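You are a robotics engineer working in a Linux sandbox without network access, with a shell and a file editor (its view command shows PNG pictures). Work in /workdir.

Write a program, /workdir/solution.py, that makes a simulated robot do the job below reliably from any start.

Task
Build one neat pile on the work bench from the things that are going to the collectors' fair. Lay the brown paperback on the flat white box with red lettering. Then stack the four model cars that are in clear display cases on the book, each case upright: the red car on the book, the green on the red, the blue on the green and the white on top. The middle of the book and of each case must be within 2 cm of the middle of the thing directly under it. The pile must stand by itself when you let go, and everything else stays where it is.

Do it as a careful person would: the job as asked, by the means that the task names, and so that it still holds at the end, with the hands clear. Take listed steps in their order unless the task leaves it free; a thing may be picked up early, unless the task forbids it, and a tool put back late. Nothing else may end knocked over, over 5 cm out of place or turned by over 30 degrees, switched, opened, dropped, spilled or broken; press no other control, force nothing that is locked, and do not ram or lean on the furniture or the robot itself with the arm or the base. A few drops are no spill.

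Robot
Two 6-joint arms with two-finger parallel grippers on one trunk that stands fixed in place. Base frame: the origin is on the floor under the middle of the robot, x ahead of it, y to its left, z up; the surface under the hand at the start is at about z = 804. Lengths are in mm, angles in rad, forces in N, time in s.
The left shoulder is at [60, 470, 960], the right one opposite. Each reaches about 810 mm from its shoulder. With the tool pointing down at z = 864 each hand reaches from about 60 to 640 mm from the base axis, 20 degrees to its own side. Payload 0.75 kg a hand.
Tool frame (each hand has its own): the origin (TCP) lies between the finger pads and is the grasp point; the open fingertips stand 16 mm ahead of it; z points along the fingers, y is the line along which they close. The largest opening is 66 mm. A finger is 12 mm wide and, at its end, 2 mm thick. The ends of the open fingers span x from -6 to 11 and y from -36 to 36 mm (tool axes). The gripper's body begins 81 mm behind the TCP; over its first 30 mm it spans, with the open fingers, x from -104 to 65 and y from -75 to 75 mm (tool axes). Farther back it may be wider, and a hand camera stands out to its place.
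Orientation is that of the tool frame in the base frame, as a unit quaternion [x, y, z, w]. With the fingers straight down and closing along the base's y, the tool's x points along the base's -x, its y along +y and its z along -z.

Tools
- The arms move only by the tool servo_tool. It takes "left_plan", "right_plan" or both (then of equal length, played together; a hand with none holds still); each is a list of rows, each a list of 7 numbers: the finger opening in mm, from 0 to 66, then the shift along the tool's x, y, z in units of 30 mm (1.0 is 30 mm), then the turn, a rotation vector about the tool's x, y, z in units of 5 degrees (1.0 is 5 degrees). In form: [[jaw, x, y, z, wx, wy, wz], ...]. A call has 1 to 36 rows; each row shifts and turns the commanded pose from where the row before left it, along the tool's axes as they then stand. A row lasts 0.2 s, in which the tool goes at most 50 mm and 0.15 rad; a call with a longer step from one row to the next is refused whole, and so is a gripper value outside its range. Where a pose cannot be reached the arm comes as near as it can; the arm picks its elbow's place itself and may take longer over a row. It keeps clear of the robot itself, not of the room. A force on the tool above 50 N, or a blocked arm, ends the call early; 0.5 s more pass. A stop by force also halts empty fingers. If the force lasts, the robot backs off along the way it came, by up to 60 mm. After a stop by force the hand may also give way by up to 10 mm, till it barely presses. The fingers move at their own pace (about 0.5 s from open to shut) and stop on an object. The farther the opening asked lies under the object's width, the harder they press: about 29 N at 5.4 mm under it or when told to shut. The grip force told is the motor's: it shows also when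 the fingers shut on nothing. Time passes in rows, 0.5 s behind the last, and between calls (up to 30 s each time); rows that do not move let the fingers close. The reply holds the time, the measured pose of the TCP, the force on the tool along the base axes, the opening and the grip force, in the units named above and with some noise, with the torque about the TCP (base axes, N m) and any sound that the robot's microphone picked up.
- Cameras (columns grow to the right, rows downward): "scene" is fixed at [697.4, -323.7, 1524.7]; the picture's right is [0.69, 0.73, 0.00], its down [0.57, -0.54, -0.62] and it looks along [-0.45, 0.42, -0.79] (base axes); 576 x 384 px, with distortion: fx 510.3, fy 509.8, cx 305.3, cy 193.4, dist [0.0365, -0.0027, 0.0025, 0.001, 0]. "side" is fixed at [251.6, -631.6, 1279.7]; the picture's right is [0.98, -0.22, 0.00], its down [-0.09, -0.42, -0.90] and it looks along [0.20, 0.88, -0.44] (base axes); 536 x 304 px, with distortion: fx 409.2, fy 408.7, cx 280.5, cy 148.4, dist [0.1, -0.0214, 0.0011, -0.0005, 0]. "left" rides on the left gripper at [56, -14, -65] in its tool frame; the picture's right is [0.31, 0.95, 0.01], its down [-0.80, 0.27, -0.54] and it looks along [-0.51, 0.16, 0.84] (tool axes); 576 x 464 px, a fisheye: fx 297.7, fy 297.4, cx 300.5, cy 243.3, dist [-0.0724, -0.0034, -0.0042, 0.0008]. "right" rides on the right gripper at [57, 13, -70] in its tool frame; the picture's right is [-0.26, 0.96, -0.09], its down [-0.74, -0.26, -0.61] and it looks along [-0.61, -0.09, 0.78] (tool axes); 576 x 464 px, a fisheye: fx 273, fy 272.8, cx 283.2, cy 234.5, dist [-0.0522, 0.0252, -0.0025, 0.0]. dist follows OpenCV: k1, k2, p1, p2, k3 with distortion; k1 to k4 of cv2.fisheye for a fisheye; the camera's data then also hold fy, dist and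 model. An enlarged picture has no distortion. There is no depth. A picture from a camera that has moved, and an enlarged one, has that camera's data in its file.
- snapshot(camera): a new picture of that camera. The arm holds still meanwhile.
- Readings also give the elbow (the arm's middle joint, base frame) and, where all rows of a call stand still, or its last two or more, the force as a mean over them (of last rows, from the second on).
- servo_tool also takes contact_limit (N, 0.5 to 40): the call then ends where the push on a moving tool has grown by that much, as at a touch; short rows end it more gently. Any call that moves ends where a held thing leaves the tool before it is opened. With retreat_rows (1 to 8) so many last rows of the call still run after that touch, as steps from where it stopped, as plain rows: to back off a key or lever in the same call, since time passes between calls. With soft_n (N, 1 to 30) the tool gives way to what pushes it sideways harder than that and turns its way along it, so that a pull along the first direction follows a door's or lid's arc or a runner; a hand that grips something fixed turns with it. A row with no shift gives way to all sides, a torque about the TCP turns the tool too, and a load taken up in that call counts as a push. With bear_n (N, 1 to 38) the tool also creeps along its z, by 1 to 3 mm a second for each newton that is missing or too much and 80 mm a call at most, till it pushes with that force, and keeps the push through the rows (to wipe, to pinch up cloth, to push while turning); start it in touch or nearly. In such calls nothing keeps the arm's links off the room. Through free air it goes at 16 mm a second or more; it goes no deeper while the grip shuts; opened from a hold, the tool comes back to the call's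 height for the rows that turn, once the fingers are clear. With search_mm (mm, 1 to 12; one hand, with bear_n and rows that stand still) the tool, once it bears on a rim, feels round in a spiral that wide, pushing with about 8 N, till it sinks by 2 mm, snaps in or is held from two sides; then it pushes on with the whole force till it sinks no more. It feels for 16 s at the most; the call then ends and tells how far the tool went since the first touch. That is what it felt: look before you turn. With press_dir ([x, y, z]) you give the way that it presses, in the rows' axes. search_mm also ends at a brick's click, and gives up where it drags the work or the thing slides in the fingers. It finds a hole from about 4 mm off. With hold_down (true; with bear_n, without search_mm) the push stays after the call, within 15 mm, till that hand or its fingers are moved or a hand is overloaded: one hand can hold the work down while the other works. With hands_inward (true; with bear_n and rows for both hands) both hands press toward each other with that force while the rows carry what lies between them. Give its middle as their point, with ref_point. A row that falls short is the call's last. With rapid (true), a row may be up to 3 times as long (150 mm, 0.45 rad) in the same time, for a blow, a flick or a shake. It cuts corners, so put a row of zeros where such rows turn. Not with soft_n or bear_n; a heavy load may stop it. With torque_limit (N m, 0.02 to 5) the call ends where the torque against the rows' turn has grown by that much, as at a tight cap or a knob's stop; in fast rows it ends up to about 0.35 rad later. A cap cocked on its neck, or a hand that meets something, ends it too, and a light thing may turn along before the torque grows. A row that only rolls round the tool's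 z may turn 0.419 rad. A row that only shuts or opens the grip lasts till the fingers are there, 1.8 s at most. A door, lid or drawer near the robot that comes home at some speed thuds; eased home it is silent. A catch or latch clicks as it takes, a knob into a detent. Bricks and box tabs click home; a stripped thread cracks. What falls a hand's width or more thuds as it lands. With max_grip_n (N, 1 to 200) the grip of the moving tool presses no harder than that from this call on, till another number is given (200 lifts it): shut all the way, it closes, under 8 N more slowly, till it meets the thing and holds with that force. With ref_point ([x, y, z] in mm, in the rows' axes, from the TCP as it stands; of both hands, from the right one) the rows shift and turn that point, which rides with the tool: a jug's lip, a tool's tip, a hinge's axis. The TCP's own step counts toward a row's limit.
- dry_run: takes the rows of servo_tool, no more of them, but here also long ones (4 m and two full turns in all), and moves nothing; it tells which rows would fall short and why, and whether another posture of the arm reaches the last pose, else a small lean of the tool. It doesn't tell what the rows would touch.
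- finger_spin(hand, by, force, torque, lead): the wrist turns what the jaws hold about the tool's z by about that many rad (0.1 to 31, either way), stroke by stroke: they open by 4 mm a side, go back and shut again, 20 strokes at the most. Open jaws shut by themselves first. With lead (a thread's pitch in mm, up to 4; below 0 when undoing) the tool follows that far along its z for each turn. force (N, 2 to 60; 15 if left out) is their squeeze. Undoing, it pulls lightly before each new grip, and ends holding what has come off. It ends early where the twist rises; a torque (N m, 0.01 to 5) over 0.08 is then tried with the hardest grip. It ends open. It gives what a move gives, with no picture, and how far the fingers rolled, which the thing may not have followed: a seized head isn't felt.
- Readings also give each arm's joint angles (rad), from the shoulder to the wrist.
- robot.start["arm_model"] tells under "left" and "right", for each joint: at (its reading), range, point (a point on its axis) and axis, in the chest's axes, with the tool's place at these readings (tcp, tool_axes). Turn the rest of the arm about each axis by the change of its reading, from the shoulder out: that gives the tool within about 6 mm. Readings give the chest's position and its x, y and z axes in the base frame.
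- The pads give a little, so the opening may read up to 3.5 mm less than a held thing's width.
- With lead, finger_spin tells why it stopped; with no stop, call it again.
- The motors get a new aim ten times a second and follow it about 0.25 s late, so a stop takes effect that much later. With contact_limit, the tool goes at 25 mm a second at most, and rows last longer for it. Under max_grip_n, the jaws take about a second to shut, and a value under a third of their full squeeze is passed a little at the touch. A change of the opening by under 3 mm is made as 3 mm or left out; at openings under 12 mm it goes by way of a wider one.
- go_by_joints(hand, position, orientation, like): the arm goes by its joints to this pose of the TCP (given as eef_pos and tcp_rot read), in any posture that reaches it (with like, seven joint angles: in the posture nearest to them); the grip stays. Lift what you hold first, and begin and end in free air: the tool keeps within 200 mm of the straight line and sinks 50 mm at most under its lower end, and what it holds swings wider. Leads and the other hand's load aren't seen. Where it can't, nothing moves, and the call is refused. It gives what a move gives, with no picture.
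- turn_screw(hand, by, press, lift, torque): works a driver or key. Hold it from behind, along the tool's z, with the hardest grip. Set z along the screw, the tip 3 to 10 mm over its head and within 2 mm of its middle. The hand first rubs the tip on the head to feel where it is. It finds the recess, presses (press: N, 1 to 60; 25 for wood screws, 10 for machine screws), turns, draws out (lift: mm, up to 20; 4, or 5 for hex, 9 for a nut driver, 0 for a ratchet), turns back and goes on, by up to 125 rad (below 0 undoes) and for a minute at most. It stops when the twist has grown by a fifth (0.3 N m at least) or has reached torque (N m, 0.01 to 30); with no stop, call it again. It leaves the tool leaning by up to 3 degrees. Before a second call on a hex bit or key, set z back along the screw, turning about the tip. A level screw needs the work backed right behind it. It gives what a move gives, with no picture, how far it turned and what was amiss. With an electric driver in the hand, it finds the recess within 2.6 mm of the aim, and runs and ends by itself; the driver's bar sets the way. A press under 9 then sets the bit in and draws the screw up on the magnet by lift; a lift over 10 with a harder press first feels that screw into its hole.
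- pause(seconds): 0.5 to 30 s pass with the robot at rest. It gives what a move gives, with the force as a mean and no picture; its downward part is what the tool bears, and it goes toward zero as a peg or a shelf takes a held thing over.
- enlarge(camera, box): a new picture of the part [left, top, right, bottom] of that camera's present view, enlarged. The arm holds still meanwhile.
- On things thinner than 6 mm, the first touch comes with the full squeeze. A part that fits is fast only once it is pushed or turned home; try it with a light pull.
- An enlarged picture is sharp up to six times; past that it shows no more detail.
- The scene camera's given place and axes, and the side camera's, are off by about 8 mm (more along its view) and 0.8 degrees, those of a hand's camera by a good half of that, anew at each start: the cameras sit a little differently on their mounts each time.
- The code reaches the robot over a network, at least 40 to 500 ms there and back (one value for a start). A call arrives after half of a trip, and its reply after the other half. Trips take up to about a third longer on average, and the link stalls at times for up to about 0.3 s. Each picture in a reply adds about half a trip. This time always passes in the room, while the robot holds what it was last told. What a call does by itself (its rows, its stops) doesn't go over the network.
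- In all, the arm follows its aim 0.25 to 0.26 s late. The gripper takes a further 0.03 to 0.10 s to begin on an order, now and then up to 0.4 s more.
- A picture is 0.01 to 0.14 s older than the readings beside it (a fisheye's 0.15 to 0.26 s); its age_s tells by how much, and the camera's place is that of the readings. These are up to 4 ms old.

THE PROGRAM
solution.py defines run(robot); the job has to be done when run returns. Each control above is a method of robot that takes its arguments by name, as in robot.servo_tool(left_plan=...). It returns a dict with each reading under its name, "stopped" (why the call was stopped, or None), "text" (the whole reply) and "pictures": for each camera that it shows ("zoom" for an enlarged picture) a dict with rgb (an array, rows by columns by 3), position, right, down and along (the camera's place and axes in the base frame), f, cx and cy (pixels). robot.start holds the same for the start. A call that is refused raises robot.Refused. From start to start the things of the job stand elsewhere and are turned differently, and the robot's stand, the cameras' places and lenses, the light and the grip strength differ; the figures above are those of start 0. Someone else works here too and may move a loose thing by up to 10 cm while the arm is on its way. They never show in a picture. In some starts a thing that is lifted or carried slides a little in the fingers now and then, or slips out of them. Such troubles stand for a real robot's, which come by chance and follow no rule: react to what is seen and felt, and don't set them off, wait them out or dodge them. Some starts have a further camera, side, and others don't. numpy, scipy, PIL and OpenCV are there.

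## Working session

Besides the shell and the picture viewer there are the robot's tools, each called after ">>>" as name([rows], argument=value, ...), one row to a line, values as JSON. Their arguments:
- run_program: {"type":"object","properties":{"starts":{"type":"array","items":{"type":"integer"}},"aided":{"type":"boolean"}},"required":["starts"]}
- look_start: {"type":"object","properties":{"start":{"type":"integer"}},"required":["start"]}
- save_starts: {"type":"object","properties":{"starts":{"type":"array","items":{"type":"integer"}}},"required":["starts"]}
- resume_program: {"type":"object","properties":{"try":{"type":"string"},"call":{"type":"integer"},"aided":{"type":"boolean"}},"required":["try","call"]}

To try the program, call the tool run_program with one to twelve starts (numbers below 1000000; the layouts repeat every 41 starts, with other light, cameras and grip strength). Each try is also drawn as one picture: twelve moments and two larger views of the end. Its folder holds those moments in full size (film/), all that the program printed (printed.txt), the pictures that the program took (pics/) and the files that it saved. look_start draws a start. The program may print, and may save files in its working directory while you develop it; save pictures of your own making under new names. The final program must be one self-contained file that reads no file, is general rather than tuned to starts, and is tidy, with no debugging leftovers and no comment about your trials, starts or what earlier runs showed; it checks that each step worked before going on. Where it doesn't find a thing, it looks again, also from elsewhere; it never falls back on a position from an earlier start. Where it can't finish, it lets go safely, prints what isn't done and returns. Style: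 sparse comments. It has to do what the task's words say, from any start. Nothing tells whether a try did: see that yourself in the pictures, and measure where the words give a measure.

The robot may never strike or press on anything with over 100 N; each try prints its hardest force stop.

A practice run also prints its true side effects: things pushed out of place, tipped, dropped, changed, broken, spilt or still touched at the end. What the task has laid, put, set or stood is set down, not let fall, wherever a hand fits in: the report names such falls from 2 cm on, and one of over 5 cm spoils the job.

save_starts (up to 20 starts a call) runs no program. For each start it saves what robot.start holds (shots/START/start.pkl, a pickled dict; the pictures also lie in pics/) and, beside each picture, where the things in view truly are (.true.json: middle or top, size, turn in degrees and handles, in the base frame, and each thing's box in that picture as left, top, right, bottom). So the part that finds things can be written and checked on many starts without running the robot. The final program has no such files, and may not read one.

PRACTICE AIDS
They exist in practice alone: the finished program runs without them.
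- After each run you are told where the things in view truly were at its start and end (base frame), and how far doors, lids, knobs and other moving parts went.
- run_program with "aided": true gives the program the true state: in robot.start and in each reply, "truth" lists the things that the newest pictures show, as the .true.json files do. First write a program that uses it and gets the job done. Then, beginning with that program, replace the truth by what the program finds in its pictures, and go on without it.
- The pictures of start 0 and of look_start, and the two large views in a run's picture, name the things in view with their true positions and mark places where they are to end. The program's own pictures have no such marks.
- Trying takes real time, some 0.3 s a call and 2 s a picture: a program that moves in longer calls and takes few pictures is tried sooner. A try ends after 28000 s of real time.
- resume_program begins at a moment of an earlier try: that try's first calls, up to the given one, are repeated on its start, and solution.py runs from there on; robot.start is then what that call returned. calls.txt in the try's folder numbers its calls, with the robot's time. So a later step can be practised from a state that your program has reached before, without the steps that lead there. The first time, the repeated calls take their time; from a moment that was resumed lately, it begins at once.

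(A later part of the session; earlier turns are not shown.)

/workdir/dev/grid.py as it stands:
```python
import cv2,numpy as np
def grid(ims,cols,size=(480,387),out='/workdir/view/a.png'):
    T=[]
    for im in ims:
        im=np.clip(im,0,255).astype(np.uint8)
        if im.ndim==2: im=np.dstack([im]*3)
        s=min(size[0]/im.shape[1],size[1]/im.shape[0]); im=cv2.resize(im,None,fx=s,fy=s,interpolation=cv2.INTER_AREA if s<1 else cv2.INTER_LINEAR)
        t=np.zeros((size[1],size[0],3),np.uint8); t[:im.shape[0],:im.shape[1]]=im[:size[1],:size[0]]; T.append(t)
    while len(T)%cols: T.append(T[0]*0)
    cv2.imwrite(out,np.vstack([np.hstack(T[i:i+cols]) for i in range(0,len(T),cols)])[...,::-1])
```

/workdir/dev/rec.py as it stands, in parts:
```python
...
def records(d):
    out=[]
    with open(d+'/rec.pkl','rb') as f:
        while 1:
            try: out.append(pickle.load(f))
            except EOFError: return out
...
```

```bash
cd /workdir && cat src/d_arm.py; cat dev/span.sh dev/lg.sh dev/calls.py
```

```text
# ---------------------------------------------------------------- arms

OPEN = 66.0
TIP = np.array([5.0, 0.0, 16.0])
JOINT_STIFFNESS = np.array([160, 180, 260, 85, 160, 20]) * 1e3


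def between(a, b, share):
    return nudged(a, difference(a, b) * share)


def line(a, b, step):
    """Poses from a (left out) to b, eased at both ends and at most step mm apart."""
    gap = difference(a, b)
    count = int(np.ceil(1.5 * max(np.linalg.norm(gap[:3]), 260 * np.linalg.norm(gap[3:]), 1e-3) / step))
    return [nudged(a, gap * t * t * (3 - 2 * t)) for t in np.arange(1, count + 1) / count]


def call(arms, control, **arguments):
    try:
        reply = control(**arguments)
        stopped = reply["stopped"]
        for arm in arms:
            arm.take(reply)
    except arms[0].robot.Refused as refusal:
        stopped = str(refusal)
    if stopped:
        for arm in arms:
            arm.aim = arm.chain(arm.read + arm.lag(arm.read, arm.side))[0]
        raise Retry(f"a move was stopped: {stopped}")


def play(arms, plans):
    """Plays each arm's rows, all together."""
    count = max(map(len, plans))
    plans = np.array([rows + [rows[-1][:1] + [0] * 6] * (count - len(rows)) for rows in plans])
    for part in np.array_split(plans, (count + 35) // 36, 1):
        call(arms, arms[0].robot.servo_tool, **{arm.hand + "_plan": rows.tolist() for arm, rows in zip(arms, part)})


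class Arm:
    """One arm. Its poses are those of the true fingers: the read joint angles plus calibrated offsets."""

    def __init__(self, robot, hand):
        self.robot, self.hand = robot, hand
        model = robot.start["arm_model"][hand]
        point = np.array(model["point"])
        self.sign = np.sign(model["axis"][0][2])
        self.shoulder = point[1] + robot.start["chest position"]
        self.links = np.linalg.norm([point[3] - point[1], point[5] - point[3], model["tcp"] - point[5]], axis=1)
        upper = (point[3] - point[1]) @ rz(self.sign * model["at"][0])
        self.bend = np.arctan2(upper[0], upper[2]) - model["at"][1]
        self.limits = np.delete(model["range"], 2, 0).T + [[0.1], [-0.1]]
        self.reach, self.lifts_within = self.links[0] + self.links[1] - 7, {False: np.inf, True: np.inf}
        self.offset, self.calibrated = np.zeros(6), np.zeros(6)
        self.side, self.trim = np.zeros(6), np.zeros(6)
        self.jaw, self.held, self.mount, self.way_out = OPEN, None, None, []
        self.take(robot.start)
        self.aim = self.chain(self.read)[0]

    def take(self, reply):
        self.reading = frame(Rotation.from_quat(reply[self.hand + "_tcp_rot"]).as_matrix(), reply[self.hand + "_eef_pos"])
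        self.read = np.delete(reply[self.hand + "_joint angles"], 2)
        self.read += self.joint_step(self.read, difference(self.chain(self.read)[0], self.reading), 200)
        self.width = reply[self.hand + "_gripper_width"]

    @property
    def joints(self):
        return self.read + self.offset

    @property
    def pose(self):
        return self.chain(self.joints)[0]

    def chain(self, q):
        """The tool's pose, and each joint's axis and a point on it."""
        waist = rz(self.sign * q[0])
        elbow = self.shoulder + (waist @ ry(q[1] + self.bend))[:, 2] * self.links[0]
        fore = waist @ ry(q[1] + q[2])
        wrist = elbow + fore[:, 2] * self.links[1]
        rolled = fore @ rz(self.sign * q[3])
        rot = rolled @ ry(q[4]) @ rz(self.sign * q[5])
        axes = np.array([self.sign * UP, waist[:, 1], waist[:, 1], self.sign * fore[:, 2], rolled[:, 1], self.sign * rot[:, 2]])
        points = np.array([self.shoulder, self.shoulder, elbow, wrist, wrist, wrist])
        return frame(rot, wrist + rot[:, 2] * self.links[2]), axes, points

    def joint_step(self, q, gap, damping):
        pose, axes, points = self.chain(q)
        jac = np.c_[np.cross(axes, pose[:3, 3] - points), 200 * axes]
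        return np.linalg.solve(jac @ jac.T + damping ** 2 * np.eye(6), jac @ np.r_[gap[:3], 200 * gap[3:]])

    def span(self, pose):
        """The wrist's distance from the shoulder."""
        return np.linalg.norm(apply(pose, -self.links[2] * UP) - self.shoulder)

    def stretch(self, pose):
        """The lever by which a load in the hand bears on the shoulder."""
        return np.linalg.norm((pose[:3, 3] - self.shoulder)[:2])

    def postures(self, pose, lax=False):
        """The joint angles that put the tool at the pose: well inside their limits or, if lax, just inside them."""
        upper, fore, hand = self.links
        wrist = pose[:3, 3] - pose[:3, 2] * hand - self.shoulder
        span = np.linalg.norm(wrist)
        if not 180 - 15 * lax < span < self.reach + 4 * lax:
            return []
        waist, slope = np.arctan2(wrist[1], wrist[0]), np.arccos(wrist[2] / span)
        first = slope - np.arccos((upper ** 2 + span ** 2 - fore ** 2) / (2 * upper * span)) - self.bend
        second = slope + np.arccos((fore ** 2 + span ** 2 - upper ** 2) / (2 * fore * span))
        rot = (rz(waist) @ ry(second)).T @ pose[:3, :3]
        both = (np.array([self.sign * waist, first, second - first, self.sign * np.arctan2(s * rot[1, 2], s * rot[0, 2]),
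                          s * np.arccos(np.clip(rot[2, 2], -1, 1)), self.sign * np.arctan2(s * rot[2, 1], -s * rot[2, 0])])
                for s in (1, -1))
        return [q for q in both if np.all((q > self.limits[0] - 0.07 * lax) & (q < self.limits[1] + 0.07 * lax))]

    def trace(self, q, poses):
        """The joint angles along the poses, or None where the arm cannot follow them smoothly."""
        path = []
        for pose in poses:
            near = [p for p in self.postures(pose, lax=True) if np.abs(p - q).max() < 0.45]
            if not near:
                return None
            q = near[0]
            path.append(q)
        return path

    def lag(self, q, side, push=(0, 0, 0)):
        """How far the motors' aim has to lie beyond the joints to overcome weight and friction, and to push with the fingertips."""
        pose, axes, points = self.chain(q)
        out = np.cross(axes[1], UP)
        elbow = (points[3] - points[2]) @ out / 300 + 0.147 * pose[:3, 2] @ out
        shoulder = elbow + 1.23 * (points[2] - points[1]) @ out / 300
        load = np.r_[0, -0.0147 * shoulder, -0.0049 * elbow, 0.0058 * axes[3:] @ np.cross(pose[:3, 2], UP)]
        load += np.cross(axes, apply(pose, TIP) - points) @ push / JOINT_STIFFNESS
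        return load + side * (np.r_[0.0027, 0.0064, 0.0011 + 0.0041 * abs(elbow), 0.002, 0.002, 0.0028] + 0.55 * np.abs(load))

    def aim_for(self, q, last, push=(0, 0, 0)):
        share = np.minimum(np.abs(q - last) / 0.0015, 1)
        self.side += (np.sign(q - last) - self.side) * share
        q = q - self.offset
        return self.chain(q + self.lag(q, self.side, push) + self.trim)[0]

    def rows_to(self, aims, jaws):
        rows = []
        for aim, jaw in zip(aims, jaws):
            gap = difference(self.aim, aim)
            count = int(max(np.linalg.norm(gap[:3]) / 45, np.linalg.norm(gap[3:]) / 0.14)) + 1
            for _ in range(count):
                step = inverse(self.aim) @ nudged(self.aim, gap / count)
                rows.append([float(jaw), *(step[:3, 3] / 30), *(log_rot(step[:3, :3]) / (5 * DEG))])
                self.aim = nudged(self.aim, gap / count)
        self.jaw = jaws[-1]
        return rows

    def aims_along(self, poses, pushes):
        path = self.trace(self.joints, poses)
        if path is None:
            raise Retry(f"the {self.hand} arm cannot follow its path")
        return [self.aim_for(*step) for step in zip(path, [self.joints] + path, pushes)]

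    def follow(self, poses, jaws=None):
        aims = self.aims_along(poses, np.zeros((len(poses), 3)))
        play([self], [self.rows_to(aims, [self.jaw] * len(aims) if jaws is None else jaws)])

    def retrim(self):
        """In free air, takes what the lag's model missed into account from now on."""
        asked = self.read + self.lag(self.read, self.side) + self.trim
        self.trim = np.clip(self.trim + self.joint_step(asked, difference(self.chain(asked)[0], self.aim), 20), -0.03, 0.03)

    def move(self, goal, step=20, within=None):
        """Goes straight to the goal; with within, corrects until it is that near."""
        self.follow(line(self.pose, goal, step))
        for _ in range(3 if within else 0):
            gap = difference(self.pose, goal)
            if np.linalg.norm(gap[:3]) > 14:
                raise Retry(f"the {self.hand} hand is held up")
            self.retrim()
            if np.linalg.norm(np.r_[gap[:3], 80 * gap[3:]]) < within:
                break
            self.follow([goal])

    def withdraw(self):
        """Goes through the poses of its way out: slowly to the first, and to the last as far as it can."""
        step = 7
        while self.way_out:
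            goal = self.way_out.pop(0)
            for _ in range(0 if self.way_out else 8):
                if not self.trace(self.joints, line(self.pose, goal, step)):
                    goal = between(self.pose, goal, 0.8)
            self.move(goal, step)
            step = 14

    def swing(self, q):
        """Goes to the posture by the joints."""
        self.trim = np.zeros(6)
        aim = self.aim_for(q, self.joints)
        call([self], self.robot.go_by_joints, hand=self.hand, position=aim[:3, 3].tolist(),
             orientation=Rotation.from_matrix(aim[:3, :3]).as_quat().tolist(), like=np.insert(q - self.offset, 2, 0).tolist())
        self.aim = aim

    def grip(self, jaw):
        play([self], [self.rows_to([self.aim] * 2, [jaw] * 2)])


class Clasp:
    """Both arms with a thing wedged between them; grips are the hands' poses in the thing's axes."""

    def __init__(self, arms, grips):
        self.arms, self.grips, self.force = arms, grips, 0.0

    @property
    def pose(self):
        poses = [arm.pose @ inverse(grip) for arm, grip in zip(self.arms, self.grips)]
        return between(*poses, 0.5)

    def check_hold(self):
        now, meant = (np.linalg.norm(apply(a, TIP) - apply(b, TIP)) for a, b in ([arm.pose for arm in self.arms], self.grips))
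        dbg("clasp", now - meant)  # dbg
        if now < meant - 12:
            raise Retry("the book is not between the fingers")

    def follow(self, poses, force):
        aims, forces = [], np.interp(range(len(poses)), (-1, 2), (self.force, force))
        for arm, grip in zip(self.arms, self.grips):
            inward = np.array(poses)[:, :3, :3] @ unit(apply(grip, TIP) * [-1, -1, 0])
            aims.append(arm.aims_along(np.array(poses) @ grip, forces[:, None] * inward))
        self.force = force
        play(self.arms, [arm.rows_to(part, [arm.jaw] * len(part)) for arm, part in zip(self.arms, aims)])

    def squeeze(self, force):
        self.follow([self.pose] * 4, force)

    def move(self, goal, step):
        """Friction in the joints takes from the squeeze on the way up and adds to it on the way down."""
        self.follow(line(self.pose, goal, step), 14 + 2 * unit(difference(self.pose, goal)[:3])[2])


# ---------------------------------------------------------------- the hand's shape, in tool axes

def finger_outline(width):
    edges = []
    for s in (1, -1):
        tip, outer, back, ridge, root = (np.array([x, s * (width / 2 + y), z]) for x, y, z in (
            (9.87, 0, 16.2), (9.87, 2.1, 16.2), (0.12, 0, 16.2), (18.1, 18.9, -23.9), (-18, 4.9, -35.5)))
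        edges += [(outer, ridge, np.array([-1.0, -s, 0])), (tip, back, -UP), (back, root, np.array([1.0, s, 0]))]
    return Outline(edges, 1.5, 1.0)


def finger_sections(width, s, hollow=0.0):
    """The corners of a finger's cross-sections from the tip to the root, where its inner face lies back by hollow."""
    return np.array([[(x, s * (width / 2 + y), z) for x, y in ((low, inner), (high, inner), (high, outer), (low, outer))]
                     for z, low, high, inner, outer in ((16.2, -1, 11, 0, 2.5), (-40, -24, 23, hollow, 27),
                                                        (-55, -30, 26, hollow, 27), (-81, -18, 18, hollow, 27))])


def fit_mount(view, width):
    """The hand camera's pose against the fingers that it sees (the view is in tool axes), and its covariance."""
    ridges, shift = finger_outline(width), np.zeros(3)
    ridges.keep(ridges.edge % 3 == 0)
    for span, step, blur in ((18, 3, 5), (4, 1, 2)):
        grid = shift + np.array(list(itertools.product(np.arange(-span, span + 1, step), repeat=3)))
        shift = grid[np.argmax(edge_merit(view, ridges, np.array([frame(pos=-g) for g in grid]), True, blur))]
    outline, delta, sigma = finger_outline(width), np.r_[shift, 0, 0, 0], np.repeat([5, 0.45 * DEG], 3)
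    for reach in (14, 8, 5, 3, 3):
        view.pose = nudged(view.given, delta)
        pixels, normals = outline.in_picture(view, np.eye(4))
        offsets, weights = nearest_edges(view, pixels, normals, reach, True)

        def residuals(x):
            miss = np.sum((view.project(outline.points, nudged(view.given, x)) - pixels) * normals, 1) - offsets
            return miss * weights, x / sigma

        delta, cov = least_squares(residuals, delta, sigma)
    return nudged(view.given, delta), cov


def calibrate(scene, level, arms, mount_covs, sights):
    """Fits the scene camera's pose, the bench's height, the joint offsets and the mounts to the grain that
    the hands saw. sights holds (arm, read joints, ties, the scene camera's rays to the same spots)."""
    each = np.r_[np.array([1.0, 0.5, 0.5, 2.5, 2.0, 3.5]) * DEG, np.ones(6)]
    sigma = np.r_[[8] * 3, [0.8 * DEG] * 3, 8, each, each]
    roots = [np.linalg.cholesky(cov + np.diag(np.repeat([0.3, 0.02 * DEG], 3) ** 2)) for cov in mount_covs]

    def of_arm(x, arm):
        i = arms.index(arm)
        part = x[7 + 12 * i:19 + 12 * i]
        return part[:6], nudged(arm.mount, roots[i] @ part[6:])

    def residuals(x):
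        errors = []
        for arm, read, ties, rays in sights:
            offset, mount = of_arm(x, arm)
            spots = on_level(nudged(scene, x[:6]), rays, level + x[6])
            errors.append(0.4 * tie_errors(arm.chain(read + offset)[0] @ mount, ties, level + x[6], spots))
        return np.concatenate(errors), x / sigma

    x, _ = least_squares(residuals, np.zeros(len(sigma)), sigma, 25)
    for arm in arms:
        arm.calibrated, arm.mount = of_arm(x, arm)
        arm.offset = arm.calibrated.copy()
    return nudged(scene, x[:6]), level + x[6]


#!/bin/bash
awk -F'[][ ]' -v a=$2 -v b=$3 '$2>=a && $2<=b' /workdir/runs/${1/_/_start}/log.txt | sed 's/  */ /g; s/\[ /[/g' | cut -c1-200
#!/bin/bash
# brief log: plans, retries and unusual sightings
for r in "$@"; do echo "== $r"; python - "$r" <<'P'
import sys,re
for l in open('/workdir/runs/'+sys.argv[1].replace('_','_start')+'/log.txt'):
    w=l.split(); N=lambda s:[abs(float(x)) for x in re.findall(r'-?\d+\.\d*',s)]
    if w[2].startswith('see#'):
        if float(w[5])>0.6 and max(N(l[l.index('moved'):l.index(' at ')]))<4.5: continue
    elif w[2] in('feel','down'):
        if max(N(l[l.index(w[2]):]))<3.6: continue
    elif w[2] in('grip','lifted'):
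        if 21<float(w[3])<24 or 47.5<float(w[3])<51: continue
    elif w[2]=='sunk':
        if abs(float(w[3]))<6: continue
    elif w[2]=='raised':
        if abs(float(w[3]))<13: continue
    elif w[2]=='landmark':
        if float(w[3])>.6 and max(N(l[l.index(w[2]):]))<5: continue
    elif w[2]=='survey' and len([x for x in w[3:] if x.isalpha()])==6: continue
    elif w[2]=='survey': l=' '.join(w[:3]+[x for x in w[3:] if x.isalpha()])
    if w[2]=='PLAN' and w[3]!='book' and float(w[5][1:].split('(')[0])<4: continue
    print(re.sub(r'\[ +','[',re.sub(' +',' ',l.strip()))[:170])
P
done
import sys; sys.path.insert(0,'/workdir/dev')
from rec import *
L=records('/workdir/runs/'+sys.argv[1].replace('_','_start'))
for i in range(int(sys.argv[2]),min(int(sys.argv[3])+1,len(L))):
    n,k,r=L[i]; h=k.get('hand') or next((x for x in('left','right') if x+'_plan' in k),None)
    if isinstance(r,str): print(i,n,r); continue
    if h: print(i,n[:5],h[0],len(k.get(h+'_plan',[])),r['t'],r[h+'_eef_pos'],'F',r[h+'_wrist_force'],'w',r[h+'_gripper_width'],r[h+'_finger_force'],r['stopped'] or '',[l for l in r['text'].split('\n') if not l.startswith(('left','right','chest','t:'))] or '')
```

```bash
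cd /workdir && dev/span.sh 030_48 110 140; python dev/calls.py 030_48 115 130
```

```text
[111 225s] see#11 book share 0.92 [161, 192] moved [2.8 0.9 2.6] [1.3 -1.7 -0.7] at [464.9 232.5 943.4]
[111 225s] see#12 book share 0.91 [159, 193] moved [0.1 0.2 -0. ] [0. -0. -0.1] at [465. 232.7 943.4]
[113 230s] see#13 box share 0.89 [130] moved [0.3 -0.2 -0. ] [0. 0. -0.2] at [354.1 188.4 816.9]
[115 233s] landmark 0.96 [1.4 1. -1.3]
[115 233s] see#14 book share 0.91 [151, 187] moved [-2.3 0.1 0. ] [0.1 -0. -0. ] at [349.8 185.3 906.3]
[115 233s] see#15 box share 0.93 [107, 129] moved [-0. -0. 0.] [0. 0. 0.] at [354.1 188.4 816.9]
[118 240s] down [-0.4 1.5 -0.6]
[119 243s] sunk 3.58
[119 243s] sunk 3.58
[128 258s] see#16 book share 0.43 [223, 134, 223] moved [-0.8 1.1 1. ] [-0.3 -0.2 0.3] at [350.6 179.9 843.9]
[128 258s] RETRY the book is not where it should be
116 servo l 8 236.4 [295.0, 112.2, 880.4] F [-3.3, 17.2, 5.1] w 21.8 23.9  
117 servo l 1 237.6 [292.5, 111.9, 879.5] F [4.1, -9.0, -9.4] w 21.8 24.7  
118 servo l 7 240.0 [293.0, 114.6, 868.9] F [-1.8, 7.7, 5.9] w 21.8 24.2  
119 servo l 10 243.2 [299.9, 116.9, 853.3] F [2.4, -10.7, -6.7] w 66.0 0.0  
120 servo l 2 244.7 [300.5, 114.8, 852.0] F [-3.0, 17.1, 5.1] w 66.0 0.0  
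121 servo l 1 245.9 [299.8, 114.8, 850.3] F [-3.6, 16.3, 5.5] w 66.0 0.0  
122 servo l 12 248.5 [274.9, 91.2, 855.9] F [-1.8, 18.5, 5.4] w 66.0 0.0  
125 servo l 21 256.3 [265.2, 77.2, 943.8] F [0.2, 0.0, -8.2] w 66.0 0.0  
129 go_by l 0 262.7 [357.2, 323.1, 1052.6] F [12.9, -11.9, 3.4] w 66.0 0.0  
130 go_by l 0 264.7 [255.7, 466.0, 1100.3] F [9.6, -1.0, 7.6] w 66.0 0.1  
```

```bash
cd /workdir && cat dev/sees.py; cat runs/030_start48/calls.txt | sed -n 115,134p | cut -c1-100; ls runs/030_start48/film; ls runs/030_start48/pics | grep -E "^1(2[0-9])" | grep png
```

```text
import sys,glob,cv2; sys.path.insert(0,'/workdir/dev')
from grid import grid
F=[]
for a in sys.argv[1:]:
    if '_' in a: d='/workdir/runs/'+a.replace('_','_start')
    else:
        lo,hi=(a.split('-')*2)[:2]
        for n in range(int(lo),int(hi)+1): F+=sorted(glob.glob(d+'/see%03d_*.jpg'%n))
grid([cv2.imread(f)[...,::-1] for f in F],min(len(F),4 if len(F)>6 else 3),(440,350) if len(F)>6 else (576,464))
115 233.2 s snapshot
116 236.4 s servo_tool
117 237.6 s servo_tool
118 240.0 s servo_tool
119 243.2 s servo_tool
120 244.7 s servo_tool
121 245.9 s servo_tool
122 248.5 s servo_tool
123 250.1 s pause
124 250.7 s snapshot
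125 256.3 s servo_tool
126 257.9 s pause
127 258.5 s snapshot
128 259.5 s enlarge
129 262.7 s go_by_joints
130 264.7 s go_by_joints
131 265.2 s enlarge
132 266.1 s enlarge
133 266.9 s enlarge
134 267.8 s enlarge
00_0s.png
01_33s.png
02_66s.png
03_129s.png
04_195s.png
05_271s.png
06_337s.png
07_475s.png
08_650s.png
09_803s.png
10_943s.png
11_1090s.png
120_left.png
```

```bash
cd /workdir && python dev/sees.py 030_48 16
```

```text
(no output)
```

View /workdir/view/a.png

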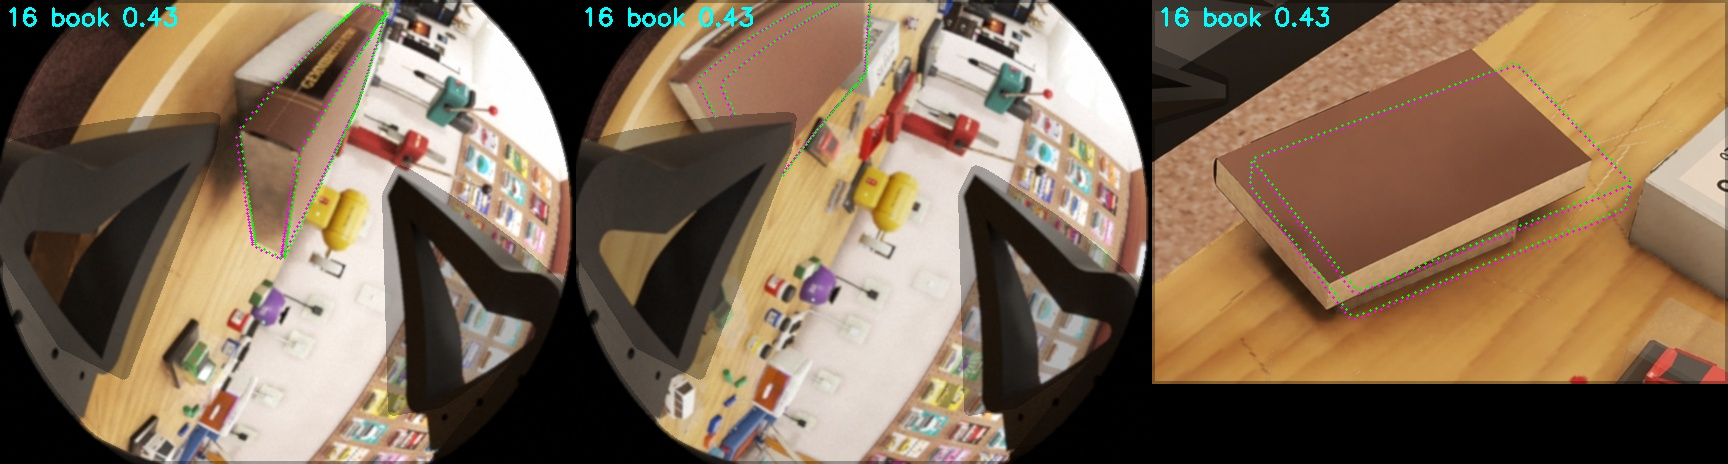

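```bash
cd /workdir && dev/span.sh 030_48 128 330 | grep -E "PLAN|survey|book|box|RETRY|sunk|down" | cut -c1-190 | head -70
```

```text
[128 258s] see#16 book share 0.43 [223, 134, 223] moved [-0.8 1.1 1. ] [-0.3 -0.2 0.3] at [350.6 179.9 843.9]
[128 258s] RETRY the book is not where it should be
[187 353s] survey green [439.6 -56.2 825.4] red [540.4 189.7 825.2] blue [328.3 -194.2 825.5] white [411.2 -192.9 825.4] book [329.9 172.1 843. ] box [341.2 188.3 816.8]
[187 353s] PLAN book right c12.4(1.3 9.7) tip[-77. 0. 0.] head 79>79 pitch 18>25 jaw66 [329.9 172.1 843. ] > [341.2 188.3 842.8] 79
[193 370s] see#17 book share 0.72 [146, 219] moved [0.8 -0.6 0.8] [-0.1 -0.2 0. ] at [330.7 171.5 843.9]
[196 376s] see#18 book share 0.75 [151] moved [-0.3 -2.2 -4.7] [-0.8 0.4 -0.2] at [330.5 169.3 839.1]
[199 381s] see#19 book share 0.82 [179] moved [-0.8 -1.9 1. ] [-0.1 0.1 0.3] at [329.7 167.4 840.1]
[206 392s] see#20 book share 0.91 [179] moved [0.5 0.1 0.4] [-0.1 -0.1 -0.2] at [330.2 167.5 840.5]
[212 401s] see#21 book share 0.80 [121, 190] moved [-0.4 4.8 3.4] [2.3 -0.4 0.1] at [329.7 175.4 862. ]
[212 401s] see#22 book share 0.80 [121, 190] moved [-0. 0. -0.] [0. 0. -0.] at [329.7 175.4 861.9]
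[217 412s] down [-1.9 2.4 2.9]
[218 415s] sunk 14.61
[220 420s] sunk 14.57
[223 427s] RETRY the right hand is held up
[285 526s] survey green [439.6 -56.3 825.4] red [540.3 189.5 825.2] blue [328.3 -194.1 825.5] white [411.2 -192.9 825.4] book [342.4 188.8 833.3] box [297.7 93.6 816.8]
[285 526s] PLAN green right c0.0(0.0 0.0) tip[0. 0. -12.] head -56>135 pitch 90>90 jaw66 [439.6 -56.3 825.4] > [494. -112. 825.3] 135
[294 554s] RETRY the green is not where it should be
```

```bash
cd /workdir && python dev/calls.py 030_48 200 230; ls runs/030_start48/pics | grep png | awk -F_ '$1>=195 && $1<=232' | tr '\n' ' '; python dev/sees.py 030_48 17 20-21
```

```text
200 servo r 1 383.5 [297.2, 63.7, 851.0] F [7.1, 12.1, -11.7] w 66.0 0.0  
201 servo r 1 384.9 [296.0, 64.4, 854.5] F [6.2, 13.7, -10.9] w 66.0 0.1  
202 servo r 1 386.4 [296.0, 63.2, 853.1] F [3.6, 6.6, -10.5] w 66.0 0.1  
203 servo r 3 388.1 [298.6, 72.4, 853.0] F [-5.6, -13.2, 6.0] w 66.0 0.1  
204 servo r 5 390.2 [301.3, 90.9, 851.0] F [-6.9, -12.9, 6.5] w 66.0 0.0  
207 servo r 8 395.8 [300.9, 87.5, 871.0] F [6.9, 14.6, -13.7] w 21.8 25.9  
208 servo r 2 397.2 [300.9, 87.5, 871.0] F [7.5, 15.0, -14.0] w 21.8 24.8  
209 servo r 3 398.9 [301.1, 87.5, 877.3] F [2.2, 3.6, -14.5] w 21.8 24.9  
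213 servo r 2 404.3 [302.2, 87.0, 876.3] F [5.4, 6.5, -11.2] w 21.4 25.1  
214 servo r 4 406.2 [310.7, 102.5, 871.9] F [-8.4, -13.5, 5.0] w 21.4 24.7  
215 servo r 1 407.6 [311.7, 102.2, 871.1] F [-1.3, -0.7, -14.1] w 21.4 24.9  
216 servo r 1 409.1 [313.5, 102.7, 876.7] F [2.8, 2.2, -11.8] w 21.4 24.3  
217 servo r 7 411.5 [310.1, 106.1, 869.1] F [-7.8, -12.7, 5.4] w 21.4 24.8  
218 servo r 10 414.6 [314.3, 111.6, 866.0] F [-6.1, -13.0, 5.8] w 65.3 0.1  
219 servo r 4 416.4 [310.0, 109.1, 874.9] F [7.8, 16.9, -11.6] w 66.0 0.0  
220 servo r 10 419.5 [311.4, 105.5, 866.0] F [-2.9, -1.5, 7.8] w 64.7 0.0  
221 servo r 4 421.4 [309.9, 102.8, 875.6] F [8.1, 16.2, -11.1] w 66.0 0.1  
222 servo r 10 424.5 [309.8, 100.1, 865.4] F [-2.5, 0.4, 7.9] w 64.7 0.1  
223 servo r 6 426.9 [312.4, 99.6, 865.4] F [-3.5, -4.7, 8.9] w 64.7 0.0  
224 servo r 5 429.0 [308.4, 90.4, 866.6] F [6.2, 14.5, -8.5] w 65.7 0.0  
225 servo r 9 431.9 [307.8, 67.4, 952.4] F [7.9, 12.8, -8.5] w 66.0 0.0  
226 go_by r 0 433.9 [486.6, -159.9, 1017.0] F [12.4, 9.2, -2.1] w 66.0 0.1  
227 go_by r 0 436.0 [431.6, -393.6, 1058.7] F [12.7, 5.7, 1.7] w 66.0 0.0  
228 go_by r 0 438.2 [245.0, -480.5, 1100.5] F [10.2, 1.2, 6.2] w 66.0 0.0  
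196_right.png 201_right.png 205_right.png 213_right.png 217_right.png 220_right.png 227_right.png 228_zoom.png 231_right.png 
```

View /workdir/view/a.png

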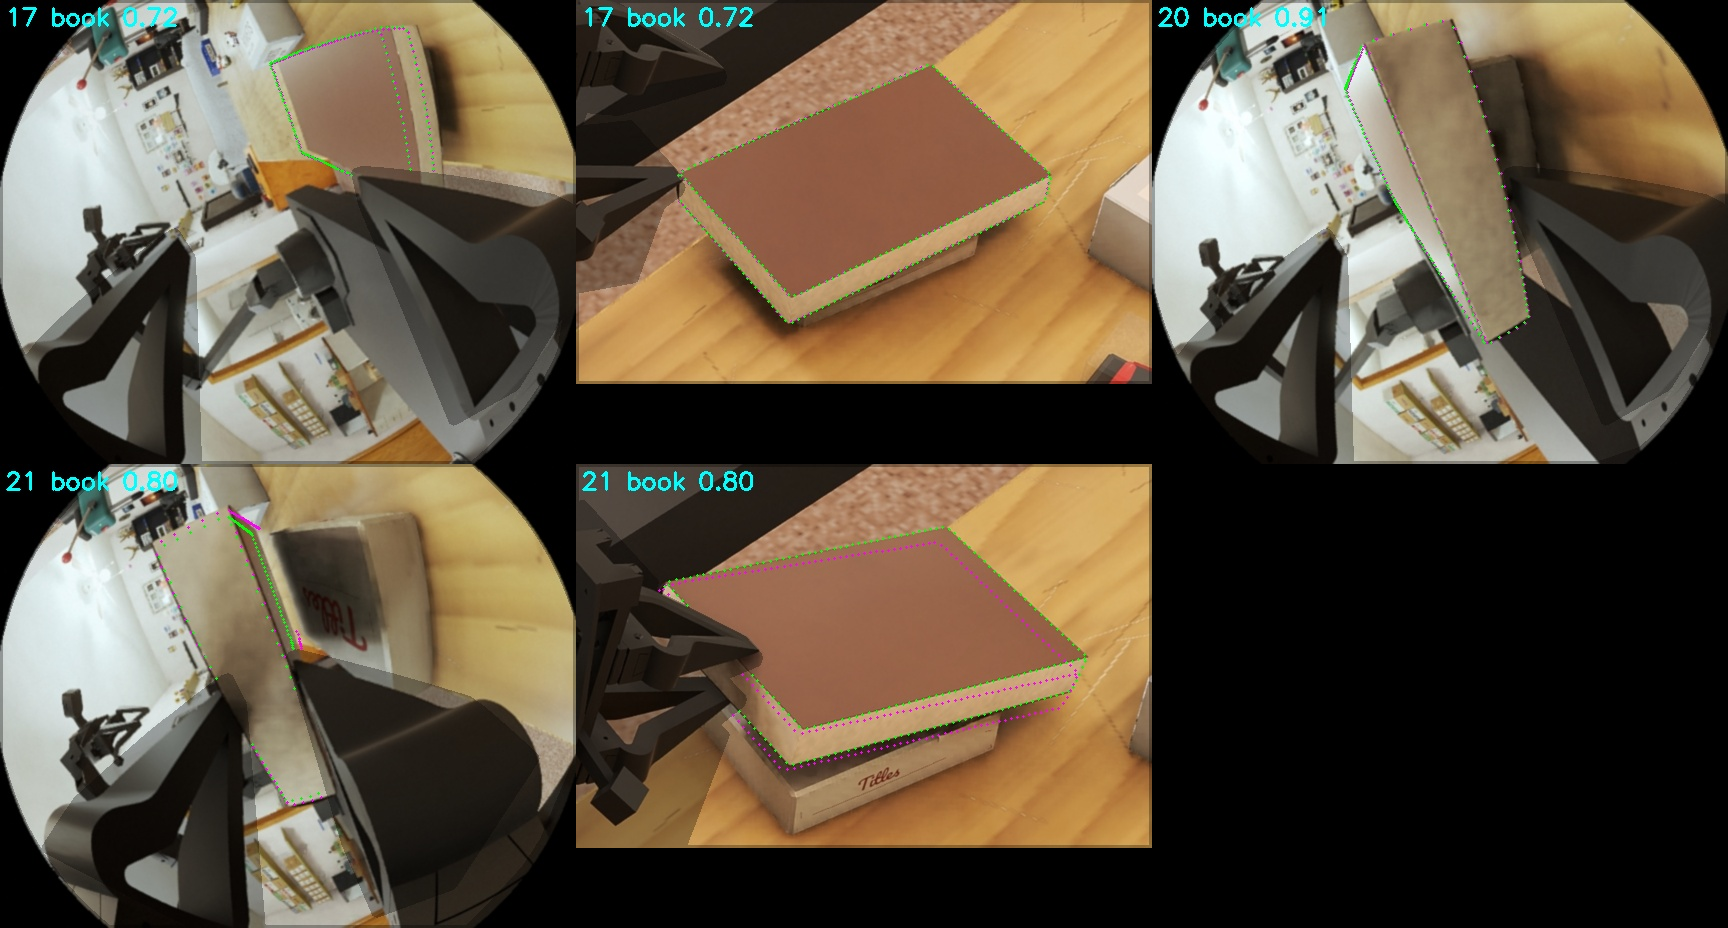

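```bash
cd /workdir && cat dev/rec.py | head -80; cat src/f_world.py
```

```text
import pickle,cv2,numpy as np,atexit
def pack(r):
    r=dict(r)
    if r.get('pictures'): r['pictures']={k:{**p,'rgb':cv2.imencode('.png',p['rgb'])[1]} for k,p in r['pictures'].items()}
    return r
def unpack(r):
    r=dict(r)
    if r.get('pictures'): r['pictures']={k:{**p,'rgb':cv2.imdecode(p['rgb'],1)} for k,p in r['pictures'].items()}
    return r
class Recorder:
    def __init__(s,robot):
        s.r=robot; s.start=robot.start; s.Refused=robot.Refused; s.f=open('rec.pkl','wb'); s.put('start',{},robot.start); s.last=robot.start; s.n=0; s.t=0
    def put(s,n,k,r): pickle.dump((n,k,pack(r) if isinstance(r,dict) else r),s.f); s.f.flush()
    def __getattr__(s,n):
        def call(**k):
            try: r=getattr(s.r,n)(**k)
            except s.Refused as e: s.put(n,k,str(e)); s.n+=1; raise
            s.put(n,k,r); s.last=r; s.n+=1; s.t=r.get('t',s.t); return r
        return call
def records(d):
    out=[]
    with open(d+'/rec.pkl','rb') as f:
        while 1:
            try: out.append(pickle.load(f))
            except EOFError: return out
class End(BaseException): pass
class Replay:
    class Refused(Exception): pass
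    def __init__(s,d): s.log=records(d); s.start=s.last=unpack(s.log[0][2]); s.n=0; s.t=0
    def __getattr__(s,n):
        def call(**k):
            s.n+=1
            if s.n>=len(s.log): raise End('end of log')
            m,kk,r=s.log[s.n]
            if m!=n: raise End(f'call {s.n}: logged {m}, asked {n}')
            if isinstance(r,str): raise s.Refused(r)
            s.last=unpack(r); s.t=r.get('t',s.t); return s.last
        return call
class Hybrid:
    """Replays an earlier try's log up to call n, then talks to the live robot."""
    def __init__(s,d,n,robot): s.old=Replay(d); s.upto=n; s.live=robot; s.start=s.old.start; s.Refused=s.old.Refused=robot.Refused
    def __getattr__(s,n): return getattr(s.old if s.old.n<s.upto else s.live,n)
# ---------------------------------------------------------------- room to move

CLUTTER_HEIGHT = 57.0
PLATE_FRONT, PLATE_TOP = 150.0, 836.0
HAND_BLOCKS = (((-23, -75, -108), (21, 75, -81)), ((21, -16, -118), (65, 16, -92)), ((40, -26, -92), (66, 26, -58)),
               ((-36, -26, -150), (26, 26, -108)), ((-104, -26, -150), (-36, 26, -106)), ((-32, -32, -232), (32, 32, -150)))


@functools.lru_cache(maxsize=None)
def hand_points(jaw):
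    """Points on the hand's surface, each with the room that it needs."""
    parts = [skin(np.subtract(high, low) / 2, 16) + np.add(high, low) / 2 for low, high in HAND_BLOCKS]
    for s in (1, -1):
        sections = finger_sections(jaw, s)
        sections = np.concatenate([sections, (sections + np.roll(sections, 1, 1)) / 2], 1)
        parts += [np.linspace(a, b, n, endpoint=False).reshape(-1, 3) for a, b, n in zip(sections, sections[1:], (12, 2, 3))]
    points = np.concatenate(parts)
    return np.c_[points, np.interp(-points[:, 2], (10, 81, 200), (1.5, 6, 10))]


def load_points(thing, grip, room, sag=0):
    """The same for a held thing, which may come to hang lower by sag; grip is the tool's pose in the thing's axes."""
    points = apply(inverse(grip), skin(thing.half + sag / 2 * UP, 16) - sag / 2 * UP)
    return np.c_[points, np.full(len(points), room)]


def above(across, height):
    """Distance from a block, given the distance from its footprint and the height over its top."""
    return np.hypot(np.maximum(across, 0), np.maximum(height, 0)) + np.minimum(np.maximum(across, height), 0)


class World:
    """The things of the job, and the rest as blocks wherever the bench's bare wood was not seen."""

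    def __init__(self, bench, things, views, failed_grasps):
        self.bench, self.things, self.failed_grasps = bench, things, failed_grasps
        self.bare = self.seen = self.lids = 0
        self.slack = 0.0
        self.note(views)

    def note(self, views):
        grid = bench_grid(self.bench.level, 2)
        points, shape = grid.reshape(-1, 3), grid.shape[:2]
        book, under, beside = self.things.get("book"), 0, np.full(len(points), np.inf)
        if book:
            under = ((book.centre - points) @ book.pose[:3, 2] - book.half[2]) / max(book.pose[2, 2], 0.1)
            beside = book.distance(points + under[:, None] * UP)
        for view in views:
            pixels, ray = view.project(points), points - view.eye
            span = np.linalg.norm(ray, axis=1)
            good = view.sees(pixels) & (view.focal[0] / span > 0.5) & (-ray[:, 2] / span > 0.3)
            for thing in self.things.values():
                if not thing.cased or thing.top > self.bench.level + 60:
                    good &= ~thing.hides(view.eye, points)
            light, red, _ = view.sample(pixels, view.tint).T
            shadow = (beside < 25) & (light < -0.15) & (np.abs(red - 0.22) < 0.22)
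            self.bare, self.seen = self.bare + (good & (shadow | (view.sample(pixels, view.wood) > 0))), self.seen + good

        def stray_black(view):
            image = blackness(view)
            for known in self.things.values():
                cv2.fillConvexPoly(image, cv2.convexHull(np.round(view.project(known.corners)).astype(np.int32)), 0)
            return image

        lids = ndimage.binary_opening(blend(views, grid + 44 * UP, stray_black)[..., 0] > 0.3, np.ones((7, 7))).ravel()
        self.lids = self.lids | (lids & (len(views) > 8))
        for thing in self.things.values():
            self.bare[thing.distance(points + 6 * UP) < 5] += 100
        taken = (self.lids > 0) | (self.bare < np.maximum(np.clip(self.seen // 2, 1, 2), 0.36 * self.seen))
        height = np.where(taken & (self.bench.inset(points) > 6 + 70 * self.lids), CLUTTER_HEIGHT, 0)
        hidden = (beside < 4) & (self.seen == 0)
        height = np.where(beside < 4, np.minimum(height, under * ((under > 8) & ~hidden)), height)
        blocked = ndimage.binary_opening(height.reshape(shape) > 0, np.ones((4, 4)))
        patches = ndimage.label(ndimage.binary_dilation(blocked, iterations=3))[0] * blocked
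        blocked &= (np.bincount(patches.ravel()) > 65)[patches]
        outside, nearest = ndimage.distance_transform_edt(~blocked, 2, return_indices=True)
        self.across = np.where(blocked, 1 - ndimage.distance_transform_edt(blocked, 2), outside - 1)
        self.height = height.reshape(shape)[tuple(nearest)] + self.bench.level
        self.hidden = ndimage.distance_transform_edt(hidden.reshape(shape), 2)

    def having(self, *things, without=(), slack=None):
        """A variant of this world; with slack 1 the margins that a plan keeps in reserve are given up."""
        other = copy.copy(self)
        other.slack = self.slack if slack is None else slack
        other.things = {t.name: t for t in (*self.things.values(), *things) if t.name not in without}
        return other

    def cells(self, points):
        cells = np.clip((points[..., :2] - BENCH_CORNER) / 2 + 0.5, 0, np.subtract(self.across.shape, 1)).astype(int)
        return cells[..., 0], cells[..., 1]

    def doubt(self, points):
        """How deep the points reach into the part under the book that no picture showed."""
        return self.hidden[self.cells(points)].max()

    def clearance(self, points, without=()):
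        z, cells = points[..., 2], self.cells(points)
        room = [above(self.across[cells], z - self.height[cells]), above(-self.bench.inset(points) - 8, z - self.bench.level),
                above(points[..., 0] - PLATE_FRONT, z - PLATE_TOP)]
        return np.min(room + [thing.distance(points) for name, thing in self.things.items() if name not in without], 0)

    def gap(self, poses, points, without=()):
        """The least room to spare for the tool's points over the poses."""
        poses = np.reshape(poses, (-1, 4, 4))
        placed = points[:, :3] @ poses[:, :3, :3].transpose(0, 2, 1) + poses[:, None, :3, 3]
        return (self.clearance(placed, without) - points[:, 3]).min() + 3 * self.slack


def arm_gap(world, arm, q):
    """The hand's room to spare from its own arm and the robot's post, and the forearm's from the things."""
    pose, _, (shoulder, _, elbow, wrist, _, _) = arm.chain(q)
    points = apply(pose, hand_points(OPEN)[:, :3][hand_points(OPEN)[:, 2] > -151][::3])
    room = [world.clearance(np.linspace(wrist, elbow, 10)).min() - 52]
    for a, b, radius in ((elbow, wrist + 40 * unit(elbow - wrist), 30), (shoulder, elbow, 60),
                         (shoulder - 130 * UP, shoulder, 110), (800 * UP, 1600 * UP, 80)):
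        share = np.clip((points - a) @ (b - a) / np.sum((b - a) ** 2), 0, 1)
        room.append(np.linalg.norm(points - a - share[:, None] * (b - a), axis=1).min() - radius)
    return min(room) + 8 * world.slack


def plate_gap(arm, q):
    """The hand's distance from the robot's plate, as the arm's own guard reckons it."""
    x, _, z = apply(arm.chain(q - arm.calibrated)[0], hand_points(OPEN)[:, :3]).T
    return above(x - PLATE_FRONT, z - PLATE_TOP).min()


def end_posture(world, arm, q, poses):
    """The posture after going straight through the poses, or None if that comes too near to the arm's limits."""
    path, spare = arm.trace(q, poses[:1] + through(poses)), 1 - world.slack
    if path is None or np.abs(path)[:, 4].min() < 0.08 + 0.12 * spare:
        return None
    if np.any((path < arm.limits[0] + 0.1 * spare) | (path > arm.limits[1] - 0.1 * spare)):
        return None
    if max(map(arm.span, poses)) > arm.reach - 9 * spare:
        return None
    if min(plate_gap(arm, q) for q in path) < 5 + 8 * spare:
        return None
    return path[-1] if all(arm_gap(world, arm, q) > 0 for q in path[::2] + path[-1:]) else None


def through(poses, step=25):
    """Evenly spaced poses along straight legs, the first left out."""
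    out = []
    for a, b in zip(poses, poses[1:]):
        gap = difference(a, b)
        count = int(max(np.linalg.norm(gap[:3]), 200 * np.linalg.norm(gap[3:])) / step) + 1
        out += [nudged(a, gap * t) for t in np.arange(1, count + 1) / count]
    return out


def joint_route(world, arm, start, goal):
    """Postures by which the empty hand gets to the goal well clear of everything, or None."""
    points = hand_points(OPEN)

    def room(a, b):
        path = np.linspace(a, b, int(np.abs(a - b).max() / 0.08) + 2)
        if min(arm_gap(world, arm, q) for q in path[1:]) < -9:
            return -np.inf
        return world.gap([arm.chain(q)[0] for q in path], points)

    wanted = min(25, room(start, start) - 3, room(goal, goal) - 3)
    if room(start, goal) > wanted:
        return [goal]
    rng = np.random.default_rng(0)
    vias = start + (goal - start) * rng.random((300, 1)) + rng.normal(size=(300, 6)) * [0.25, 0.25, 0.25, 0.5, 0.5, 0.5]
    vias = np.clip(vias - [0, 0.25, 0, 0, 0, 0], *arm.limits)
    for via in sorted(vias, key=lambda q: np.linalg.norm(q - start) + np.linalg.norm(q - goal)):
        if abs(via[4]) > 0.2 and arm.postures(arm.chain(via)[0]) and min(room(start, via), room(via, goal)) > wanted:
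            return [via, goal]
    return None


def carry_route(world, arm, q, goal, points):
    """Straight legs from the posture to the goal that keep the load clear, or None."""
    start = arm.chain(q)[0]
    top = max(start[2, 3], goal[2, 3])
    for lift, early, pull in itertools.product((0, 35, 70), (0.35, 0.0), (0, 60)):
        legs = [start]
        for share in (early, 1 - early):
            via = between(start, goal, share)
            inward = unit(arm.shoulder - via[:3, 3]) * [1, 1, 0]
            legs.append(shifted(via, (top + lift - via[2, 3]) * UP + pull * inward))
        legs.append(goal)
        if end_posture(world, arm, q, legs) is not None and world.gap(through(legs), points) > 0:
            return legs[1:]
    return None
```

```bash
cd /workdir && python - <<'P'
import sys; sys.path.insert(0,'/workdir/dev')
from rec import *
import numpy as np
L=records('/workdir/runs/030_start48')
for i in (121,122,123,125):
    n,k,r=L[i]
    if 'left_plan' in k: print(np.round(np.array(k['left_plan'])[:,1:4].sum(0)*30,1))
    print(r['text'][:100].replace('\n',' | '), r['left_joint angles'], r['left_elbow'])
print(L[122][2]['text'])
P
```

```text
[ 1.2 -2.8 -0.9]
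t: 245.9 | left_eef_pos: [299.8, 114.8, 850.3] | left_tcp_rot: [0.323, 0.753, 0.532, 0.215] | left_wrist_f [1.356, 0.866, 0.0, 1.393, -0.935, 1.744, 0.826] [117.0, 209.0, 1109.0]
[  1.2 -11.7 -52. ]
t: 248.5 | left_eef_pos: [274.9, 91.2, 855.9] | left_tcp_rot: [0.323, 0.752, 0.533, 0.214] | left_wrist_fo [1.412, 0.909, 0.0, 1.278, -0.908, 1.826, 0.792] [102.8, 200.2, 1097.1]
t: 250.1 | left_eef_pos: [274.9, 91.2, 855.9] | left_tcp_rot: [0.323, 0.752, 0.533, 0.214] | left_wrist_fo [1.412, 0.909, 0.0, 1.278, -0.908, 1.826, 0.792] [102.8, 200.2, 1097.1]
[ -5.3  95.6 -55. ]
t: 256.3 | left_eef_pos: [265.2, 77.2, 943.8] | left_tcp_rot: [0.328, 0.752, 0.53, 0.215] | left_wrist_for [1.436, 0.778, 0.0, 1.201, -0.949, 1.957, 0.623] [94.0, 219.1, 1131.9]
t: 248.5
left_eef_pos: [274.9, 91.2, 855.9]
left_tcp_rot: [0.323, 0.752, 0.533, 0.214]
left_wrist_force: [-1.8, 18.5, 5.4]
left_wrist_torque: [-0.26, -0.01, -0.32]
left_gripper_width: 66.0
left_finger_force: 0.0
left_joint angles: [1.412, 0.909, 0.0, 1.278, -0.908, 1.826, 0.792]
left_elbow: [102.8, 200.2, 1097.1]
left hand out of reach, approached as far as the arm can: row 8 (row 8: the arm would meet the robot's body; short by 4.0 mm and 0.0 rad)
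right_eef_pos: [244.1, -480.7, 1101.6]
right_tcp_rot: [-0.015, 0.999, -0.03, -0.014]
right_wrist_force: [3.9, -1.6, -5.8]
right_wrist_torque: [0.09, -0.29, 0.01]
right_gripper_width: 66.0
right_finger_force: 0.0
right_joint angles: [0.007, -0.548, 0.0, 1.937, -0.061, 1.78, -0.037]
right_elbow: [-44.9, -471.1, 1247.1]
left joints allow a turn about the tool's z of: [0.0, -2.094]
chest position: [-0.0, 0.1, 960.0]
chest axes: [[1.0, 0.0, 0.0], [0.0, 1.0, 0.0], [0.0, 0.0, 1.0]]
```

```bash
cd /workdir && cat > dev/short.py <<'P'
import sys,glob,re,os; sys.path.insert(0,'/workdir/dev')
from rec import *
out=[]
for d in sorted(sum((glob.glob('/workdir/runs/%s*_start*'%a) for a in sys.argv[1:]),[])):
    if not os.path.exists(d+'/rec.pkl'): continue
    try: L=records(d)
    except Exception as e: print(d,e); continue
    for i,(n,k,r) in enumerate(L):
        if isinstance(r,str): print(d[14:],i,n,'REFUSED',r[:150]); continue
        for l in r.get('text','').split('\n'):
            if l and not re.match(r'(t:|(left|right)_|chest |(left|right) joints allow)',l) and n in('servo_tool','go_by_joints'):
                h=l.split()[0]
                print(d[14:],i,n,l.replace('hand out of reach, approached as far as the arm can:','')[:130],r.get(h+'_eef_pos'))
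P
python dev/short.py 02 03 2>&1 | tail -50
```

```text
029_start45 364 servo_tool stops so far: 1 None
029_start45 368 servo_tool stops so far: 1 None
029_start45 372 servo_tool stops so far: 1 None
029_start45 373 servo_tool stops so far: 1 None
029_start45 374 servo_tool stops so far: 1 None
029_start45 375 servo_tool stops so far: 1 None
029_start45 376 servo_tool stops so far: 1 None
029_start45 380 go_by_joints stops so far: 1 None
029_start45 381 go_by_joints stops so far: 1 None
029_start45 385 servo_tool stops so far: 1 None
029_start45 388 servo_tool stops so far: 1 None
029_start45 389 servo_tool stops so far: 1 None
029_start45 390 servo_tool stops so far: 1 None
029_start45 391 servo_tool stops so far: 1 None
029_start45 394 servo_tool stops so far: 1 None
029_start45 395 servo_tool stops so far: 1 None
029_start45 396 servo_tool stops so far: 1 None
029_start45 397 servo_tool stops so far: 1 None
029_start45 401 servo_tool stops so far: 1 None
029_start45 405 servo_tool stops so far: 1 None
029_start45 406 servo_tool stops so far: 1 None
029_start45 407 servo_tool stops so far: 1 None
029_start45 408 servo_tool stops so far: 1 None
029_start45 409 servo_tool stops so far: 1 None
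029_start45 410 servo_tool stops so far: 1 None
029_start45 411 servo_tool stops so far: 1 None
029_start45 412 servo_tool stops so far: 1 None
029_start45 416 go_by_joints stops so far: 1 None
029_start45 417 go_by_joints stops so far: 1 None
029_start45 418 go_by_joints stops so far: 1 None
029_start45 419 go_by_joints stops so far: 1 None
029_start45 423 servo_tool stops so far: 1 None
029_start45 426 servo_tool stops so far: 1 None
029_start45 427 servo_tool stops so far: 1 None
029_start45 428 servo_tool stops so far: 1 None
029_start45 429 servo_tool stops so far: 1 None
029_start45 432 servo_tool stops so far: 1 None
029_start45 433 servo_tool stops so far: 1 None
029_start45 437 servo_tool stops so far: 1 None
029_start45 441 servo_tool stops so far: 1 None
029_start45 442 servo_tool stops so far: 1 None
029_start45 443 servo_tool stops so far: 1 None
029_start45 444 servo_tool stops so far: 1 None
029_start45 445 servo_tool stops so far: 1 None
029_start45 449 go_by_joints stops so far: 1 None
029_start45 450 go_by_joints stops so far: 1 None
029_start48 115 servo_tool left  row 7 (row 7: the arm would meet the robot's body; short by 3.0 mm and 0.0 rad) [276.4, 93.9, 854.7]
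030_start42 184 servo_tool right  row 3 (row 3: the arm would meet the robot's body; short by 6.0 mm and 0.0 rad) [262.4, 58.4, 845.6]
030_start42 259 servo_tool heard: thud None
030_start48 122 servo_tool left  row 8 (row 8: the arm would meet the robot's body; short by 4.0 mm and 0.0 rad) [274.9, 91.2, 855.9]
```

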